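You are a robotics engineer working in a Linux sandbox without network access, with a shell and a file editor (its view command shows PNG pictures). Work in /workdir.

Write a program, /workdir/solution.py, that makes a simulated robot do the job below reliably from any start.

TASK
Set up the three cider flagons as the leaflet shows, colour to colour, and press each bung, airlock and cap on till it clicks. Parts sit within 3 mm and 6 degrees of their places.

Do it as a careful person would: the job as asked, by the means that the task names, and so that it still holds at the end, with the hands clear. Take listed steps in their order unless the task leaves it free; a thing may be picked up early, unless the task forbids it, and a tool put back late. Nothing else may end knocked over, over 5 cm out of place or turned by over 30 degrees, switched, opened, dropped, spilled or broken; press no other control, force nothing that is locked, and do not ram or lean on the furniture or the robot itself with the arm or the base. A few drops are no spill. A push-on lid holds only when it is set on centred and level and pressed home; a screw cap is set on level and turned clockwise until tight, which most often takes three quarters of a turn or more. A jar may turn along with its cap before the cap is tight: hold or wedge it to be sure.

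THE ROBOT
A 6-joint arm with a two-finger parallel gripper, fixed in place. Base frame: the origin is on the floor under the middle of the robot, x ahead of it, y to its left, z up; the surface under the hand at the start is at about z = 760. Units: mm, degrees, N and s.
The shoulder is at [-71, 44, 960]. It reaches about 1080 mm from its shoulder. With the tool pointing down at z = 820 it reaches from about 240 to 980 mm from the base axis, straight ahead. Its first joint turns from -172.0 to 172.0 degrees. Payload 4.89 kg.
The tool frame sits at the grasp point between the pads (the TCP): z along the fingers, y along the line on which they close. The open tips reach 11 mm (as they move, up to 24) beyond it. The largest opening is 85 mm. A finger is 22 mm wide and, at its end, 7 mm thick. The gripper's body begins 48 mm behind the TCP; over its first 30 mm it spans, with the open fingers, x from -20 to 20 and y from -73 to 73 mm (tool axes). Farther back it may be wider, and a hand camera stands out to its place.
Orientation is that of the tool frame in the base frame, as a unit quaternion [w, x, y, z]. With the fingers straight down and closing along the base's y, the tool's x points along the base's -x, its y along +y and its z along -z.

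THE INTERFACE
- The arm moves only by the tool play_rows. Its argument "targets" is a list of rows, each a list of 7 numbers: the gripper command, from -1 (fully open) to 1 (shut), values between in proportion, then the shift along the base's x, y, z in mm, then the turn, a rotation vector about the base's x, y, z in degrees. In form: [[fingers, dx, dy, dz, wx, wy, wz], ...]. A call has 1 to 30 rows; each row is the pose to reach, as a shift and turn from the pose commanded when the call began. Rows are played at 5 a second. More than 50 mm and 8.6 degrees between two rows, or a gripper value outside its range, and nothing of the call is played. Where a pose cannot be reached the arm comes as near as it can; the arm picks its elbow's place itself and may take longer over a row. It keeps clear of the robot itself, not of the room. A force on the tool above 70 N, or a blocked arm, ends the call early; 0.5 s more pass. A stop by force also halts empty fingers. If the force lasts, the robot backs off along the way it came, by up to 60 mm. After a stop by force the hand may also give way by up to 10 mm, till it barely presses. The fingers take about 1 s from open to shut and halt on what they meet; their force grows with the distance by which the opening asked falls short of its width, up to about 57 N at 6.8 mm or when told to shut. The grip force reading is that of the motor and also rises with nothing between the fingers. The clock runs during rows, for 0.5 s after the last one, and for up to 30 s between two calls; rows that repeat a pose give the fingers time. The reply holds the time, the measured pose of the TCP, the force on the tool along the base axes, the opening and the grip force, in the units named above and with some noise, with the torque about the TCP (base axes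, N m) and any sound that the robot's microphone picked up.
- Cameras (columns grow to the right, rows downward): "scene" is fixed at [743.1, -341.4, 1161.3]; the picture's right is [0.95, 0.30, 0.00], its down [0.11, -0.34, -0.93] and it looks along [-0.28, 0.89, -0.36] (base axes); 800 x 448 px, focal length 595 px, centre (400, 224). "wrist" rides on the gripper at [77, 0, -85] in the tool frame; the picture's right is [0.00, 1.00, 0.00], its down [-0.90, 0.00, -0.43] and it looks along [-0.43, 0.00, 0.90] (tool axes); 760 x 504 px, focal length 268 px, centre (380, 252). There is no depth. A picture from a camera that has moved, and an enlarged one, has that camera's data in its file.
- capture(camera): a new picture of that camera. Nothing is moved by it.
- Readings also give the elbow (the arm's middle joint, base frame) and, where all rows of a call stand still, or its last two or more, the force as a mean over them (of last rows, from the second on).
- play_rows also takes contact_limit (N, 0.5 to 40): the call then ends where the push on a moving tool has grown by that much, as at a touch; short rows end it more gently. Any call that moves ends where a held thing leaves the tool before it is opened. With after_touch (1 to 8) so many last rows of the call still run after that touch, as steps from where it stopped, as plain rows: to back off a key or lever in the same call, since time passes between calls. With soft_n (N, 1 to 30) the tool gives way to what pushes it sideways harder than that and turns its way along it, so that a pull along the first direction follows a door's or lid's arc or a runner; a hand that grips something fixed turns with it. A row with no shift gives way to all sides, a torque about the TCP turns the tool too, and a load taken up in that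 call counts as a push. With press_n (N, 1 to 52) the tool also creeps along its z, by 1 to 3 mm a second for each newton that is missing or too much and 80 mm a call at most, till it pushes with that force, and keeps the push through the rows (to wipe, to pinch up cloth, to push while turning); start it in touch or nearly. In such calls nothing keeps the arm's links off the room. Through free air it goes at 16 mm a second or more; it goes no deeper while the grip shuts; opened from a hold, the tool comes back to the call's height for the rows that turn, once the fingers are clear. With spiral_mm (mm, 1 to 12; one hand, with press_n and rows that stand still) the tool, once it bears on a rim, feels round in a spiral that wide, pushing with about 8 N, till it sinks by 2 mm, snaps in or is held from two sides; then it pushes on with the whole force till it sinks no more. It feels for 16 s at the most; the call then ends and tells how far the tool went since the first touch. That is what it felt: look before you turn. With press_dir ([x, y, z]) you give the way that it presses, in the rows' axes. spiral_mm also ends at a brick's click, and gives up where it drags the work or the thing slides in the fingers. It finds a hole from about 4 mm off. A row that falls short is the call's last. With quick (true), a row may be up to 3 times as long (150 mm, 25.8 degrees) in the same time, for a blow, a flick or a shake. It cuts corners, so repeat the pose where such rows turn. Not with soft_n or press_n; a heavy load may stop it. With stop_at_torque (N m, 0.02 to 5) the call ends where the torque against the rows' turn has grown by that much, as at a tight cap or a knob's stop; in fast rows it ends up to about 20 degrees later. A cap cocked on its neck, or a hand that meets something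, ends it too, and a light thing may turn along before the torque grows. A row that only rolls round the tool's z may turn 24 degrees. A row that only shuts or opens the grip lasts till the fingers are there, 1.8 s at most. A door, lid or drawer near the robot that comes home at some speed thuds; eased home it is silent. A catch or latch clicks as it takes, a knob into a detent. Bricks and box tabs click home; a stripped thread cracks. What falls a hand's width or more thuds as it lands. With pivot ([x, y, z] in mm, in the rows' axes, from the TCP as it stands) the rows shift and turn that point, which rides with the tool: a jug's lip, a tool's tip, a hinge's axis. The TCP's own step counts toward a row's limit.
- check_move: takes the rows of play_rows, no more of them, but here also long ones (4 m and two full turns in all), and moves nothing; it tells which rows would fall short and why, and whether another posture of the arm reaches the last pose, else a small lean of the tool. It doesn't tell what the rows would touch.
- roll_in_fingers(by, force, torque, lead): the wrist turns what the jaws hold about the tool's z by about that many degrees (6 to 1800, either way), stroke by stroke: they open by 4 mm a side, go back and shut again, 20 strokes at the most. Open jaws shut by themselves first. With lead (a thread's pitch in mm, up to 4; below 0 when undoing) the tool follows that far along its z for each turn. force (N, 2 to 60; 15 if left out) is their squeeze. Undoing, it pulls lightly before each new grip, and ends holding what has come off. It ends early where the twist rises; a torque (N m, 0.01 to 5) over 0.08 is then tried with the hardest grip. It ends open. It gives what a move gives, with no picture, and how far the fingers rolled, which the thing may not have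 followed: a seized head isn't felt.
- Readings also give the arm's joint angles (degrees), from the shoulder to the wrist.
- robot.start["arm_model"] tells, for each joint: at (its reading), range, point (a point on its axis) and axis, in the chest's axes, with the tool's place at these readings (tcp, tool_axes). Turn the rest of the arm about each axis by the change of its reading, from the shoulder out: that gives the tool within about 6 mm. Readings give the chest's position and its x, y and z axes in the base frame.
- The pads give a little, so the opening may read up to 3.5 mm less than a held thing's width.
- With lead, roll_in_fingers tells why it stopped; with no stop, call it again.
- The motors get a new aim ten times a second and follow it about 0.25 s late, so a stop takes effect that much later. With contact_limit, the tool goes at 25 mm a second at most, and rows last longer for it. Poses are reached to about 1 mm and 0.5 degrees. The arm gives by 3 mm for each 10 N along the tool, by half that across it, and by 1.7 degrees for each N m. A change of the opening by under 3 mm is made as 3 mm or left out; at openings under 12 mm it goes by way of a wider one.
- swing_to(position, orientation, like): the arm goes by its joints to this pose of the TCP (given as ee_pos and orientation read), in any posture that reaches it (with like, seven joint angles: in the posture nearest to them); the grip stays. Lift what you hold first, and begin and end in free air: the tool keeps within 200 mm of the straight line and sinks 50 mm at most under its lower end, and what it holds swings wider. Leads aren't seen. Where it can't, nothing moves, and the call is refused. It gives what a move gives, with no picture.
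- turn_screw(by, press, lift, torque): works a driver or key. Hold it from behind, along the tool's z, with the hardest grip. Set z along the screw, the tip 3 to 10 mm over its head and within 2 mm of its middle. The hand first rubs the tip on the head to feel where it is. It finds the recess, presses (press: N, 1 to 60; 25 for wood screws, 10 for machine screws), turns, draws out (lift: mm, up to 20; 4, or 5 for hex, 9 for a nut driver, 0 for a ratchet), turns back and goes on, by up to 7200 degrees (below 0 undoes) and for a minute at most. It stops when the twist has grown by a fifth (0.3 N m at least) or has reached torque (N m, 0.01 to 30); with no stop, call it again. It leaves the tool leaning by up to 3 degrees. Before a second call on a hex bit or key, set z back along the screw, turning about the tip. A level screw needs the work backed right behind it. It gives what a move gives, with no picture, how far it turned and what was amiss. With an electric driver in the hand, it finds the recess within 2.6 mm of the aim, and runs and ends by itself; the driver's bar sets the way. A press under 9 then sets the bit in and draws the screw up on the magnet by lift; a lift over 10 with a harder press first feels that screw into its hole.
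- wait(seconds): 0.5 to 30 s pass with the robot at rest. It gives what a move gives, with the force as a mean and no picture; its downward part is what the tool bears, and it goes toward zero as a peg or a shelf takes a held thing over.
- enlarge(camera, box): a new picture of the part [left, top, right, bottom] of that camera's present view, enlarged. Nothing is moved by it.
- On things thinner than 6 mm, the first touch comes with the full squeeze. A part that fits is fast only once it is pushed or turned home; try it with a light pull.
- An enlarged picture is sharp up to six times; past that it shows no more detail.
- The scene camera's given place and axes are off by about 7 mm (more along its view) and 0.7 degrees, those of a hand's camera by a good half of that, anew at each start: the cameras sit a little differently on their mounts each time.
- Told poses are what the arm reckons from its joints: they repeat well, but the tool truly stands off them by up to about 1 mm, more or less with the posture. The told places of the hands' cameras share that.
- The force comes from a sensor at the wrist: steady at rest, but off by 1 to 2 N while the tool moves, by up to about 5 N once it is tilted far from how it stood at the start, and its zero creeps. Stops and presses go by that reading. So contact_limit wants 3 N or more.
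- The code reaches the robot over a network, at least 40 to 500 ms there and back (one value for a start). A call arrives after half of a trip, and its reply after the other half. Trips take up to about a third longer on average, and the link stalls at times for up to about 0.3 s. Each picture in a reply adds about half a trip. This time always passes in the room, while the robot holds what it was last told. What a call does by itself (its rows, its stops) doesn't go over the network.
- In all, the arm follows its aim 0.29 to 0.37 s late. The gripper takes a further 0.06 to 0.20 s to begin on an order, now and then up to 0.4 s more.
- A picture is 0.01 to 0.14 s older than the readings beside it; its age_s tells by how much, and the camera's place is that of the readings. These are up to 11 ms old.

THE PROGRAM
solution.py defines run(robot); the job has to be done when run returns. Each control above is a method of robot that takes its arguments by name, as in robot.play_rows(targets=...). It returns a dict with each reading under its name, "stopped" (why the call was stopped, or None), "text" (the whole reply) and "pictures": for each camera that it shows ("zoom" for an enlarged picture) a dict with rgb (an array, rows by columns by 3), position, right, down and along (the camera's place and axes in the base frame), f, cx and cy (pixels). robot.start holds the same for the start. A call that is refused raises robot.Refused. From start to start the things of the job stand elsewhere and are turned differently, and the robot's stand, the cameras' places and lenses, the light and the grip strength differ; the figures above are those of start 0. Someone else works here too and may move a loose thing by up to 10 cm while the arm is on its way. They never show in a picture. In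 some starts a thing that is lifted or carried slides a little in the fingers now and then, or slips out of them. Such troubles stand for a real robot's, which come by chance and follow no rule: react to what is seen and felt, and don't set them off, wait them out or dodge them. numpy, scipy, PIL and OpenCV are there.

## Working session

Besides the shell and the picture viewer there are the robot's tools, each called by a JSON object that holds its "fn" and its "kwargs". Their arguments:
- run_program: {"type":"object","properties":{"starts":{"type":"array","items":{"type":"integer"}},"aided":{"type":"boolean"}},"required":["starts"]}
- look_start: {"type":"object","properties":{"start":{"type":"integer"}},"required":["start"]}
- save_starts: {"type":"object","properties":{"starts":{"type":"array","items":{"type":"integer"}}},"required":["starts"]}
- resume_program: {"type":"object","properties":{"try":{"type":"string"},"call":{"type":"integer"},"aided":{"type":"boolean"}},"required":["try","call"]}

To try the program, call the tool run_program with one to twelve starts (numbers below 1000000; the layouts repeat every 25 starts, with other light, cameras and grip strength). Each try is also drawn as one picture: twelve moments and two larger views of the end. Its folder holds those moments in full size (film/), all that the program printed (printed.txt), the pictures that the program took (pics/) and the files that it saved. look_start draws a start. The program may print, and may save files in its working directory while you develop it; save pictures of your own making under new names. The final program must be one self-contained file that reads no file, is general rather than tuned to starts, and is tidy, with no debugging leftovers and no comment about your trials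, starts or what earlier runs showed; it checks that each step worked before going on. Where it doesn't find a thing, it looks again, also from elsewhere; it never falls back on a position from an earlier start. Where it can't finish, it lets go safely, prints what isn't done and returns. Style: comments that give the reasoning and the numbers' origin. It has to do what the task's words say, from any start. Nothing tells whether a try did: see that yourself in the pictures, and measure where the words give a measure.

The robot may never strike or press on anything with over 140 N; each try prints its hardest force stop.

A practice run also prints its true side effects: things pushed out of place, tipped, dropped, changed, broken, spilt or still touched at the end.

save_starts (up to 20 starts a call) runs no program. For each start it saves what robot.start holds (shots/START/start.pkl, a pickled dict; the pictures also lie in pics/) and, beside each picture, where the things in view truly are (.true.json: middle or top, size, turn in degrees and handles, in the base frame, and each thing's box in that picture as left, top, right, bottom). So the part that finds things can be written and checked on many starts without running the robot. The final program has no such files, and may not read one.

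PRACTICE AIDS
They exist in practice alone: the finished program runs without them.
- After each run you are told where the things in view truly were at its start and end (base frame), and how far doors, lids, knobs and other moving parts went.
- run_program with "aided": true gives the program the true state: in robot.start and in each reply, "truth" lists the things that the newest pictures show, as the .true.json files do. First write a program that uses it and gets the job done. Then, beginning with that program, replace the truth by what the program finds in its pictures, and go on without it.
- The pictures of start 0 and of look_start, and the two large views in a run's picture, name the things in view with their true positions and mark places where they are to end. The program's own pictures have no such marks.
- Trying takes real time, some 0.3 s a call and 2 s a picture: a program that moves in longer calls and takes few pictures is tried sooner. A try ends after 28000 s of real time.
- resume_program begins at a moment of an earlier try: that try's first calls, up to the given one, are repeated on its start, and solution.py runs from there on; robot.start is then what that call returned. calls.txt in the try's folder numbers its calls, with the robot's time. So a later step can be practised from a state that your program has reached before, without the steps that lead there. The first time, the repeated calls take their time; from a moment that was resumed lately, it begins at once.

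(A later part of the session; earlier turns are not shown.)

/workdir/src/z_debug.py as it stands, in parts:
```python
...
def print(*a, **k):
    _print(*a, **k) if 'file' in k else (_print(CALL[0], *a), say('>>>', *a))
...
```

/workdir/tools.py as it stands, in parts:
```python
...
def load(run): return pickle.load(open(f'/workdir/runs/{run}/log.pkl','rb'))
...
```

```bash
cd /workdir && cat runs/015_start0/say.txt | cut -c1-200 | head -150
```

```text
17 t42   label 1.00 red err [-0.7 -0.6  1.3] tilt 0/0 label -0
17 t42   label 1.00 yellow err [ 0.1 -0.4  1.3] tilt 0/0 label -1
17 t42   label 1.00 blue err [ 0.3 -0.9  1.3] tilt 0/0 label 1
27 t86 survey: level 740.1 mount [3.74, -0.55, -5.08, -0.42, -0.39, 0.24] missing [] cpu 28
27 t86 PARK ('yellow', 'airlock')
33 t104 inspect yellow airlock at [  2.  -64.7  42.4] err [-0.  -0.1  0.5] tilt 0/0 m0.52 free
33 t104   take cost 4.4 lean 45/45 open 50/50
44 t134   held gap 31.3/27N m0.92 moved [-0.6 -0.1  0. ] [ 0. -1. -0.] err [ 0.5 -0.1  0.2] tilt 1/0
48 t147   held gap 31.3/27N m0.91 moved [ 0.1 -0.   0. ] [ 0.   0.5 -0. ] err [-0.1 -0.7  0.1] tilt 90/90
53 t155   lowered to 0.6 xy [-0.6 -0.2] F [1.8 0.  2. ] 
55 t159 PARK ('blue', 'airlock')
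62 t171 inspect blue airlock at [-54.2  76.8  15.8] err [-0.6 -0.4 -0.1] tilt 90/90 m0.94 free
62 t171   take cost 6.8 lean 0/0 open 85/85
72 t192   held gap 70.0/32N m0.93 moved [ 0.3 -0.3 -0.2] [-0.1 -0.1  0.2] err [0.4 0.5 0.7] tilt 90/90
76 t204   held gap 70.0/33N m0.82 moved [ 0.  -0.1  0.1] [ 0.  -0.3  0.1] err [-0.3 -0.1  0.9] tilt 90/90
81 t212   lowered to 0.4 xy [-0.7  0.1] F [-0.1  0.4  0.8] 
92 t233   label 1.00 red err [-0.1 -0.6  0.6] tilt 0/0 label 0
92 t233 inspect red flagon at [-235.9  -66.1   67.5] err [-0.1 -0.6  0.6] tilt 0/0 label 0 m0.94 
92 t233   take cost 0.0 lean 0/0 open 52/52
102 t255   held gap 33.3/57N m0.87 moved [-0.2 -0.1  0.1] [-0.1  1.4 -0. ] err [0.3 0.1 0.3] tilt 1/0 label 0
104 t258   held gap 33.3/57N m0.91 moved [ 0.1 -0.   0.1] [-0.   0.2  0. ] err [-0.1 -0.  -0.7] tilt 0/1 label -0
107 t265   lowered to 0.5 xy [-0.4  0.3] F [-0.5  0.3 -4.6] 
117 t283   label 1.00 red err [1.  0.  0.6] tilt 0/0 label 1
117 t283 inspect red flagon at [-108.4   -1.1   73.5] err [1.  0.  0.6] tilt 0/0 label 1 m0.91 
126 t301   label 1.00 yellow err [ 0.4 -0.6  0.6] tilt 0/0 label -0
126 t301 inspect yellow flagon at [-240.7   77.8   67.5] err [ 0.4 -0.6  0.6] tilt 0/0 label -0 m0.92 
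126 t301   take cost 0.0 lean 0/0 open 52/52
136 t319   held gap 34.0/57N m0.83 moved [-0.1 -0.   0. ] [-0.1  0.8  0. ] err [-0.4  0.3  0.2] tilt 1/0 label -0
139 t326   held gap 34.0/57N m0.78 moved [ 0.2 -0.1  0. ] [-0.1  0.2  0. ] err [-0.2  0.2  0.3] tilt 0/1 label -1
144 t335   lowered to 0.5 xy [-0.3  0.9] F [-0.3  0.3 -4.8] 
154 t352   label 1.00 yellow err [0.6 0.1 0.6] tilt 0/0 label -0
154 t352 inspect yellow flagon at [-1.2  0.3 73.5] err [0.6 0.1 0.6] tilt 0/0 label -0 m0.91 
162 t368   label 1.00 blue err [0.1 0.1 0.6] tilt 0/0 label 2
162 t368 inspect blue flagon at [ -28.8 -246.9   67.5] err [0.1 0.1 0.6] tilt 0/0 label 2 m0.93 
162 t368   take cost 0.0 lean 0/0 open 52/52
173 t392   held gap 34.0/57N m0.91 moved [0.3 0.1 0.1] [-0.2  1.2  0. ] err [-0.5  0.4  0.2] tilt 1/0 label 2
177 t404   held gap 34.0/57N m0.87 moved [ 0.2 -0.2  0.2] [-0.   0.5  0. ] err [-0.   0.4 -0.4] tilt 1/1 label 2
180 t411   lowered to 0.5 xy [0.  0.3] F [-0.5  0.  -4.9] 
190 t428   label 1.00 blue err [0.8 0.3 0.6] tilt 0/0 label -1
190 t428 inspect blue flagon at [106.9   0.1  73.5] err [0.8 0.3 0.6] tilt 0/0 label -1 m0.87 
196 t437 inspect red bung at [ 174.2 -200.2   13. ] err [0.6 0.3 0.1] tilt 0/0 m0.97 
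196 t437   take cost 1.6 lean 0/0 open 49/49
205 t456   held gap 22.1/22N m0.76 moved [-0.4 -0.1  0.4] [ 0.  -0.2  0. ] err [ 0.8  0.4 -0.1] tilt 0/0
208 t464   held gap 22.1/22N m0.79 moved [-0.2 -0.1  0.3] [ 0. -0.  0.] err [-1.3  0.  -1. ] tilt 0/0
214 t474   lowered to -1.2 xy [-0.8 -0.1] F [-0.6  0.4  2.4] stack [-108.7   -1.2] err [0.7 0.1 0.6] ti
224 t492   touched at -1.0 xy [-0.3 -0.1] F [0.  0.  2.4]
241 t518   touched at -0.8 xy [-0.3 -0. ] F [-0.4 -0.1  2.4]
249 t532   stack red 0.85 err [ 0.2 -0.3  0.6] tilt 0/0 label 1 [-108.    -1.1    6. ]
249 t532   pressed ('red', 'bung') SILENT
255 t541 inspect yellow bung at [-139.5   99.    13. ] err [-0.1 -0.3  0.1] tilt 0/0 m0.97 
255 t541   take cost 1.6 lean 0/0 open 49/49
265 t566   held gap 23.1/25N m0.71 moved [-0.3 -0.1  0.3] [ 0.  -0.1  0. ] err [-0.5 -0.7  0.1] tilt 0/0
270 t582   held gap 23.1/25N m0.71 moved [-0.2 -0.1  0.4] [ 0.  -0.2  0. ] err [-1.2  0.1 -1.1] tilt 0/0
274 t588   lowered to 9.5 xy [ 0.2 -0.4] F [-0.4 -0.4  3.6] stack [-1.4  0.1] err [0.4 0.  0.6] ti
276 t591   held gap 30.9/57N m0.90 moved [ 0.4 -0.1 -1.7] [-0.  -0.8 -0. ] err [-0.2  0.3  0.7] tilt 1/3
282 t599   lowered to 11.2 xy [0.3 0.2] F [-0.9 -0.3  4.1] stack [-1.  -0.1] err [-0.5 -0.3  0.6]
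284 t601   held gap 30.9/57N m0.90 moved [ 0.2 -0.  -0.3] [ 0.  -0.2 -0. ] err [-0.3 -0.2  0.7] tilt 0/2
290 t610   lowered to 11.9 xy [ 0.2 -0.4] F [-0.2 -0.7  2.9] stack [-1.   0.2] err [-0.3 -0.2  0.6]
292 t612   held gap 30.9/57N m0.90 moved [ 0.  -0.  -0.3] [ 0.  -0.1 -0. ] err [0.2 0.3 1.1] tilt 0/3
298 t620   lowered to 12.1 xy [-0.1 -0.2] F [-0.4  0.   1.5] stack [0.2 0.5] err [-0.1  0.2  0.6]
300 t622   held gap 30.9/57N m0.90 moved [ 0.3  0.  -0.1] [ 0.   0.6 -0. ] err [ 0.  -0.   1.3] tilt 0/1
303 t627   lowered to 12.1 xy [-0.5 -0.4] F [-0.3 -0.5  2.8] stack [-0.2 -0.2] err [-0.   0.   0.6]
305 t629   held gap 30.3/57N m0.90 moved [ 0.1  0.  -0.2] [0.  0.6 0. ] err [0.1 0.4 1.2] tilt 1/1
310 t636   lowered to 12.0 xy [0.4 0.7] F [-0.1  0.2  3.3] stack [-0.8  0.6] err [0.1 0.  0.6] ti
311 t638 >>> Trying again: the yellow bung does not find its way in
316 t655   held gap 30.3/57N m0.90 moved [-0.   0.  -0.4] [ 0.  -0.5 -0. ] err [0.  0.5 1.3] tilt 1/2
321 t663   lowered to 1.4 xy [-0.1 -0.7] F [-0.2  0.5  2.4] stack [-0.8  0.6] err [0.1 1.  0.6] ti
330 t679 inspect yellow bung at [-138.4   97.5   13. ] err [-0.4 -0.1  0.1] tilt 0/0 m0.95 
330 t679   take cost 1.6 lean 0/0 open 49/49
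340 t700   held gap 22.8/25N m0.71 moved [-0.3 -0.1  0.4] [0. 0. 0.] err [-0.4 -1.  -0.2] tilt 0/0
345 t717   held gap 22.8/24N m0.71 moved [-0.4 -0.1  0.5] [ 0.  -0.1  0. ] err [-1.5  0.  -1. ] tilt 0/0
351 t727   lowered to 0.1 xy [0.3 0. ] F [-0.1 -0.2  2.9] stack [-0.4 -0.2] err [-0.2  0.2  0.6]
361 t744   touched at -0.7 xy [-0.  -0.2] F [-0.1 -0.4  2.3]
375 t767   touched at -0.8 xy [-0.1  0.2] F [-0.4  0.   2.6]
383 t782   stack yellow 0.75 err [ 0.1 -0.7  0.6] tilt 0/0 label 2 [-0.3  0.   6. ]
383 t782   pressed ('yellow', 'bung') SILENT
389 t792 inspect blue bung at [-62.9 115.6  13. ] err [ 0.7 -0.8  0.1] tilt 0/0 m0.97 
389 t792   take cost 2.4 lean 0/0 open 49/49
398 t810   held gap 22.8/23N m0.69 moved [-0.8 -0.   0.3] [ 0.  -0.5  0. ] err [ 0.3  0.8 -0.6] tilt 1/0
401 t817   held gap 22.8/23N m0.69 moved [-0.2 -0.   0.3] [ 0.  -0.2  0. ] err [-0.7 -0.3 -0.7] tilt 0/1
407 t826   lowered to -0.4 xy [ 0.3 -0.5] F [-0.9 -0.3  2.6] stack [106.8  -0.3] err [0.5 0.2 0.6] ti
408 t828    ! ['heard: snap']  F [-0.4, -0.3, 2.7]
417 t845   touched at -0.8 xy [ 0.3 -0.3] F [-0.1 -0.4  2.9]
425 t859   stack blue 0.78 err [0.7 0.4 0.6] tilt 0/0 label -6 [107.5  -0.7   6. ]
425 t859   pressed ('blue', 'bung') clicked
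431 t869 inspect red airlock at [ 127.  -267.1   15.9] err [ 0.8 -0.5  0. ] tilt 90/90 m0.95 free
431 t869   take cost 4.7 lean 45/45 open 50/50
440 t888   held gap 30.3/22N m0.93 moved [-0.6 -0.2 -0.7] [ 0.1 -0.1 -0.1] err [-1.2  1.  -0.1] tilt 90/90
444 t902   held gap 30.3/22N m0.93 moved [ 0.1  0.  -0.1] [ 0.  -0.2 -0. ] err [-0.1  0.8  1.1] tilt 0/0
450 t913   lowered to 1.7 xy [0.5 0.6] F [-1.4 -1.7  3. ] stack [-108.7   -1.2] err [-0.3  0.1  0.6]
460 t933   touched at 0.7 xy [-0.2  0.4] F [-0.8 -0.6  2.7]
464 t938    ! ['heard: snap']  F [-4.4, -1.9, 20.3]
472 t954   stack red 0.82 err [ 0.3 -0.2  0.6] tilt 0/0 label 1 [-108.1   -1.     6. ]
472 t954   pressed ('red', 'airlock') clicked
479 t966 inspect yellow airlock at [ 237.7 -271.4   16.1] err [-0.1  0.1  0.2] tilt 90/90 m0.83 free
479 t966   take cost 4.4 lean 45/45 open 50/50
489 t986   held gap 31.6/27N m0.91 moved [-0.2 -0.1 -0.2] [ 0.   0.1 -0. ] err [-0.2 -0.7  0.4] tilt 90/90
493 t998   held gap 31.6/28N m0.87 moved [0.2 0.  0.1] [ 0.   1.1 -0. ] err [ 0.9 -0.2  0. ] tilt 1/0
497 t1006   lowered to 1.7 xy [ 0.5 -0.3] F [2.2 0.3 4. ] stack [-0.2  0.6] err [ 0.6 -0.5  0.6]
505 t1023   touched at 0.7 xy [0.2 0.1] F [-0.2 -0.6  3.1]
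512 t1033    ! ['heard: snap']  F [-5.3, -3.3, 33.6]
520 t1048   stack yellow 0.79 err [ 0.  -0.4  0.6] tilt 0/0 label 2 [-0.6  0.2  6. ]
520 t1048   pressed ('yellow', 'airlock') clicked
527 t1060 inspect blue airlock at [ 350.7 -300.3   16. ] err [ 0.3 -0.3  0.1] tilt 90/90 m0.95 free
527 t1060   take cost 4.8 lean 30/60 open 50/50
537 t1079   held gap 31.6/27N m0.96 moved [-0.3 -0.1 -0.2] [-0.  -0.2  0. ] err [ 0.8 -0.1  0.8] tilt 90/90
540 t1088   held gap 31.6/27N m0.85 moved [-0.1  0.   0.1] [ 0.  -0.1 -0. ] err [ 0.8 -0.6  0.5] tilt 0/0
543 t1095    ! ['heard: pop'] stopped in row 17: the force on the tool changed by as much as was asked; the commanded pose now lies on the row's line, as far along as the tool got F [3.0, -0.1, 3.6]
543 t1095   lowered to 1.5 xy [-0.   0.1] F [ 3.  -0.1  3.6] stack [107.7  -0.6] err [0.9 0.3 0.6] ti
550 t1112   touched at 0.8 xy [-0.2  0.1] F [ 0.  -0.7  3. ]
555 t1119    ! ['heard: snap']  F [-2.6, -2.4, 24.3]
563 t1133   stack blue 0.75 err [0.9 0.2 0.6] tilt 0/0 label -6 [107.8  -0.7   6. ]
563 t1133   pressed ('blue', 'airlock') clicked
569 t1144 inspect red cap at [  72.7 -193.6    6.5] err [ 0.5 -0.2  0.6] tilt 0/0 m0.96 
569 t1144   take cost 4.6 lean 0/0 open 58/58
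578 t1161   held gap 39.4/27N m0.88 moved [-0.1 -0.1 -0.3] [ 0.  -0.5  0. ] err [ 0.7 -0.2  1. ] tilt 0/0
581 t1170   held gap 39.4/27N m0.86 moved [ 0.  -0.1 -0.1] [ 0.   0.1 -0. ] err [-0.3  0.9  0.2] tilt 0/1
584 t1175   lowered to 3.9 xy [0.1 0.3] F [ 0.2 -0.4  3.5] stack [-108.5   -0.8] err [0.1 0.3 0.6] ti
594 t1192   touched at 2.4 xy [-0.3 -0.7] F [ 0.  -0.1  3.5]
600 t1201    ! ['heard: snap']  F [-3.4, -3.8, 29.2]
609 t1217   stack red 0.58 err [ 0.4 -0.2  0.6] tilt 0/0 label 1 [-108.    -0.9    6. ]
609 t1217   pressed ('red', 'cap') clicked
616 t1230 inspect yellow cap at [ 251.7 -165.6    6.5] err [-0.2 -0.1  0.6] tilt 0/0 m0.96 
616 t1230   take cost 4.6 lean 0/0 open 58/58
625 t1249   held gap 39.4/21N m0.88 moved [ 0.3 -0.1 -0.5] [ 0.  -0.6  0. ] err [-0.  -0.1  1.1] tilt 1/0
628 t1257   held gap 39.4/22N m0.66 moved [ 0.  -0.1 -0.1] [0.  0.1 0. ] err [-0.4  0.   0.8] tilt 0/1
634 t1266   lowered to 3.9 xy [-0.3  0.3] F [ 0.2 -0.9  3.3] stack [-0.7  0.3] err [ 0.  -0.3  0.6]
644 t1284   touched at 2.6 xy [-0.7  0.5] F [-0.3 -0.8  3.5]
650 t1292    ! ['heard: snap']  F [-5.6, -1.3, 28.0]
658 t1307   stack yellow 0.58 err [ 0.1 -0.1  0.6] tilt 0/0 label 2 [-0.7  0.5  6. ]
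658 t1307   pressed ('yellow', 'cap') clicked
664 t1317 inspect blue cap at [-106.4 -132.3    6.5] err [ 0.5 -0.1  0.6] tilt 0/0 m0.96 
664 t1317   take cost 4.6 lean 0/0 open 58/58
673 t1336   held gap 39.4/27N m0.89 moved [-0.2 -0.1 -0.5] [ 0.  -0.4 -0. ] err [-0.1 -0.2  0.8] tilt 0/0
677 t1347   held gap 39.4/27N m0.80 moved [ 0. -0. -0.] [-0. -0. -0.] err [-0.8 -0.2  0.3] tilt 0/0
683 t1356   lowered to 3.9 xy [-0.5 -0.3] F [-0.5 -0.6  4.3] stack [107.4  -0.6] err [0.8 0.5 0.6] ti
693 t1373   touched at 2.4 xy [0.5 0.7] F [ 0.1 -0.4  3.2]
696 t1377    ! ['heard: snap']  F [-2.0, -1.5, 14.6]
704 t1392   stack blue 0.60 err [ 0.6 -0.   0.6] tilt 0/0 label -6 [107.7  -1.1   6. ]
704 t1392   pressed ('blue', 'cap') clicked
705 t1394 >>> All three flagons are set up.
705 t1394 >>> end t 1394 cpu 92
```

```bash
cd /workdir && awk 'NR%22==0' runs/015_start0/trace.txt | cut -c1-190; python - <<'E'
import pickle
s=pickle.load(open('shots/0/start.pkl','rb'))
print(s['arm_model']['range'])
print(s['text'][:1500])
E
```

```text
37 t124.4 n13 d [ -2.9  -5.  -16.9] at [575.7 433.3 828.7] miss [ 0.3  0.5 -0.3] F [2.1 1.2 0.9] T [-0.13, 0.09, 0.2] gap 50.3/0  
67 t183.9 n2 d [0.6 0.3 0.3] at [598.8 583.  798.8] miss [-0.2  0.1 -0.5] F [-0.4  0.2  0.8] T [-0.02, -0.05, 0.0] gap 85.3/0  
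97 t246.1 n2 d [-0.3  1.   0. ] at [369.3 610.6 919.5] miss [ 0.7 -0.8  0.2] F [ 0.3 -0.1  0.3] T [0.02, 0.04, 0.0] gap 52.0/0  
132 t313.1 n10 d [  0.    0.7 -39.8] at [467.2 715.6 879.2] miss [-0.1 -1.  -0.3] F [-0.2  0.1  0.9] T [-0.03, -0.02, 0.0] gap 51.7/0 5.0 
166 t382.1 n12 d [-16.  -13.6  -2.1] at [387.  335.4 919.5] miss [-0.1 -0.7  0.2] F [-0.3  0.2  0.6] T [-0.03, -0.07, -0.01] gap 52.4/0  
201 t449.9 n11 d [  0.4   0.6 -40.1] at [564.5 224.9 778.8] miss [ 0.3 -1.   0.3] F [-0.6  0.1  0.8] T [-0.02, -0.07, 0.01] gap 49.6/0 5.0 
226 t494.4 n3 d [ 0.   0.  -2.5] at [504.3 566.  917.3] miss [-0.1  0.   5. ] F [-1.7 -1.6 11.4] T [-0.02, 0.05, 0.02] gap 0.0/46  
256 t545.9 n3 d [0. 0. 0.] at [600.8 651.3 874.7] miss [ 0.9 -0.7  0.1] F [0.4 0.3 1.4] T [-0.11, 0.01, 0.05] gap 49.0/0  
286 t603.8 n7 d [  1.7   0.1 -56.4] at [582.3 491.2 924.7] miss [-0.4  0.6 -0.8] F [-0.5 -0.4  1.8] T [0.09, -0.04, 0.02] gap 30.9/57  
314 t653.0 n20 d [-18.7  57.5 -49. ] at [553.1 657.7 859.9] miss [-0.4 -0.1 -0.6] F [-0.6 -0.4  2.1] T [0.05, -0.06, 0.0] gap 30.3/57  
343 t715.1 n20 d [  1.7 -59.4  33.9] at [583.7 490.8 981.7] miss [ 0.9 -0.1 -0.5] F [-0.4  0.2  1.6] T [-0.04, -0.02, 0.01] gap 22.8/24  
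367 t752.7 n3 d [ 0.   0.  -2.5] at [581.6 489.9 917.5] miss [-0.2 -0.1 14.9] F [-5.  -3.8 31.8] T [-0.03, 0.25, 0.02] gap 0.0/47  
399 t815.0 n20 d [  39.1 -191.6  128.6] at [658.8 425.7 982.1] miss [ 0.2  0.1 -0.3] F [-0.5 -0.1  2. ] T [0.01, -0.02, -0.01] gap 22.8/23  
429 t869.3 n19 d [ 68.6 -61.8  58.3] at [447.2 209.8 898.2] miss [-0.  -0.1 -0.1] F [-0.8 -0.8  1.7] T [0.0, -0.02, -0.01] gap 0.0/46  
457 t926.3 n2 d [ 0.4 -0.3  0.4] at [504.8 565.6 998.3] miss [-0.4 -0.3 -0.4] F [-0.7 -0.1  2. ] T [0.0, -0.07, -0.01] gap 22.1/0  
488 t986.3 n7 d [ 0.  0. 63.] at [557.  110.7 842.4] miss [-0.1  0.   0.1] F [ 1.1 -1.   1.6] T [-0.07, 0.17, 0.19] gap 31.6/27  
513 t1035.5 n8 d [-0.2 -0.1 63.8] at [ 582.2  490.8 1012.8] miss [-0.4  0.3 -0.4] F [ 0.1 -0.6  1.7] T [0.07, 0.06, -0.01] gap 21.8/0  
547 t1101.5 n3 d [0. 0. 0.] at [ 691.5  378.9 1008.3] miss [-0.5 -0.4  0.1] F [ 3.  -0.1  1.8] T [-0.14, 0.08, 0.35] gap 22.1/0  
579 t1165.6 n20 d [ 37.2 154.7 143. ] at [534.2 457.  982.1] miss [-0.1 -0.1 -0.6] F [ 0.2 -1.   2.1] T [0.15, 0.05, 0.01] gap 39.4/27  
603 t1209.4 n3 d [0. 0. 0.] at [ 476.2  434.6 1079.2] miss [-0.2  0.7  0.2] F [ 1.4 -1.1  2.5] T [-0.13, 0.18, 0.19] gap 0.0/34  
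637 t1270.9 n1 d [0.  0.  0.2] at [580.8 490.8 998.9] miss [ 0.1 -0.1 -0.4] F [-0.1 -0.6  1.9] T [0.06, 0.03, 0.0] gap 58.5/0  
668 t1327.2 n2 d [ 0.1 -0.1  0. ] at [413.8 471.6 804.7] miss [ 0.1 -0.3  0.1] F [-0.3 -0.8  2.4] T [0.12, -0.02, 0.0] gap 58.1/0  
693 t1373.1 n14 d [  0.   0. -28.] at [658.3 414.2 970.7] miss [ 0.9 -0.1  8.7] F [ 0.1 -0.4  3.2] T [0.08, 0.03, 0.0] gap 0.0/46 4.0 stopped in row 12: the force on the tool changed by as m
[[-170.0, 170.0], [-95.0, 112.0], [0.0, 0.0], [2.0, 164.0], [-66.0, 273.0], [-170.0, 170.0], [-175.0, 175.0]]
clock: 0.0
ee_pos: [118.8, 596.2, 980.0]
orientation: [0.0, 0.0, 1.0, 0.0]
force: [0.0, 0.0, 0.0]
wrist_torque: [0.0, 0.0, 0.0]
finger_gap: 85.3
gripper_force: 0.2
joint angles: [71.4, 16.4, 0.0, 95.4, 111.8, 90.0, 71.4]
elbow: [92.0, 116.0, 1368.1]
chest position: [-0.0, 0.1, 960.0]
chest axes: [[1.0, 0.0, 0.0], [0.0, 1.0, 0.0], [0.0, 0.0, 1.0]]
```

```bash
cd /workdir && grep -h "heard" runs/0*/trace.txt | sed 's/.*heard/heard/' | sort | uniq -c; cat runs/025_start3/x.txt | cut -c1-200 | head -70
```

```text
      1 heard: pop
     20 heard: snap
tw -22 t 430.4 h 20.5 F [-0.6  0.  -0.1] 0.01 []  flagon -47 bung -170 z 813/901 rel -33
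down xy [576.8 638.3] h 0.2 F [-0.2  0.6  0.7] gap 30.5/50 stopped in row 13: the force on the tool
grip xy [576.8 638.3] h 0.2 F [-0.1  0.2 -0.2] gap 44.9/0 
grip xy [576.8 638.4] h 1.9 F [-0.4  0.4 -0.4] gap 30.0/30 
press xy [576.8 638.3] h 1.8 F [-2.6 -1.9 17.2] gap 30.0/30 
tw -6 t 445.8 h 1.3 F [-3.3 -1.1 15.3] 0.17 []  flagon -47 bung -176 z 813/881 rel -39
tw -6 t 447.4 h 0.8 F [-1.9  0.8 14.6] 0.15 []  flagon -47 bung 178 z 813/881 rel -45
tw -6 t 448.9 h 0.4 F [-1.3  0.4 14.1] 0.11 []  flagon -47 bung 172 z 813/881 rel 39
tw -60 t 459.8 h -2.2 F [-0.7  0.  -0.2] 0.03 ['heard: snap'] stopped in row 30: the torque grew by the amount asked; the commanded pose is now the measured one flagon -62 bung 106 z 813/881 rel -12
clock: 459.8
ee_pos: [575.8, 639.3, 903.7]
orientation: [0.003, -0.661, 0.751, 0.002]
force: [-0.7, 0.0, -0.2]
wrist_torque: [-0.03, -0.02, 0.03]
finger_gap: 28.8
gripper_force: 24.3
joint angles: [41.6, 50.2, 0.0, 52.6, 103.2, 89.8, -41.1]
elbow: [298.8, 222.2, 1232.1]
joints allow a turn about the tool's z of: [210.0, -130.0]
chest position: [-0.2, 0.0, 960.0]
chest axes: [[1.0, 0.0, 0.0], [0.0, 1.0, 0.0], [0.0, 0.0, 1.0]]
heard: snap
stopped in row 30: the torque grew by the amount asked; the commanded pose is now the measured one
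press xy [575.8 639.3] h -2.2 F [-0.3 -0.  -0.7] gap 28.8/24 
tw 30.0 t 470.1 h -2.2 F [-0.3  0.  -0.4] -0.07 []  flagon -53 bung 136 z 813/881 rel 9
press xy [575.7 639. ] h -2.2 F [-0.2 -0.2 -0.5] gap 28.8/23 
tw -2 t 472.9 h -2.2 F [-0.4  0.6 -0.4] 0.03 []  flagon -53 bung 134 z 813/881 rel 7
tw -2 t 474.3 h -2.2 F [ 0.3  0.8 -0.4] 0.09 []  flagon -53 bung 132 z 813/881 rel 5
tw -2 t 475.6 h -2.2 F [-0.8 -0.4 -0.9] 0.12 []  flagon -53 bung 130 z 813/881 rel 3
tw -2 t 477.0 h -2.2 F [ 0.1 -0.1 -1. ] 0.1 []  flagon -53 bung 128 z 813/881 rel 1
tw -2 t 478.4 h -2.2 F [-0.1  0.1 -0.3] 0.12 []  flagon -53 bung 126 z 813/881 rel -1
tw -2 t 479.7 h -2.2 F [-0.5  0.2 -1.3] 0.09 []  flagon -53 bung 124 z 813/881 rel -3
tw -2 t 481.1 h -2.2 F [ 0.  -0.3 -0.1] 0.09 []  flagon -53 bung 122 z 813/881 rel -5
tw -2 t 482.5 h -2.2 F [-0.9  0.6  0. ] 0.12 []  flagon -53 bung 120 z 813/881 rel -7
tw -2 t 483.8 h -2.2 F [-0.6  0.6 -0.5] 0.1 []  flagon -54 bung 118 z 813/881 rel -8
tw -2 t 485.2 h -2.1 F [-2.2  0.4 -0.3] 0.05 []  flagon -56 bung 116 z 814/881 rel -8
tw -2 t 486.6 h -2.2 F [-0.3  0.3 -0.9] 0.13 []  flagon -58 bung 114 z 813/881 rel -8
tw -2 t 487.9 h -2.2 F [-0.3 -0.1 -1.4] 0.14 []  flagon -60 bung 112 z 813/881 rel -8
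tw -2 t 489.3 h -2.2 F [-0.3 -0.6 -0.2] 0.12 []  flagon -61 bung 110 z 813/881 rel -9
tw -2 t 490.7 h -2.1 F [-2.6  0.2 -0.4] 0.18 []  flagon -62 bung 109 z 814/881 rel -9
tw -2 t 492.1 h -2.2 F [-2.1  0.1 -0.9] 0.14 []  flagon -64 bung 106 z 814/881 rel -10
tw 2 t 493.5 h -2.2 F [-1.1  0.3  0. ] -0.02 []  flagon -64 bung 108 z 813/881 rel -8
tw 2 t 494.8 h -2.2 F [-1.2  0.3 -0.2] -0.02 []  flagon -64 bung 110 z 813/881 rel -6
tw 2 t 496.2 h -2.2 F [-1.3 -0.4 -0.8] -0.07 []  flagon -64 bung 112 z 813/881 rel -4
tw 2 t 497.7 h -2.2 F [-0.7  0.  -0.4] -0.09 []  flagon -64 bung 114 z 813/881 rel -2
tw 2 t 499.1 h -2.2 F [-0.8  0.2 -0.1] -0.09 []  flagon -64 bung 116 z 813/881 rel 0
grip xy [576.5 639.2] h 4.8 F [-0.7  0.9 -1.6] gap 44.9/0 
flagon -65 bung 115 z 813/881 rel 0
```

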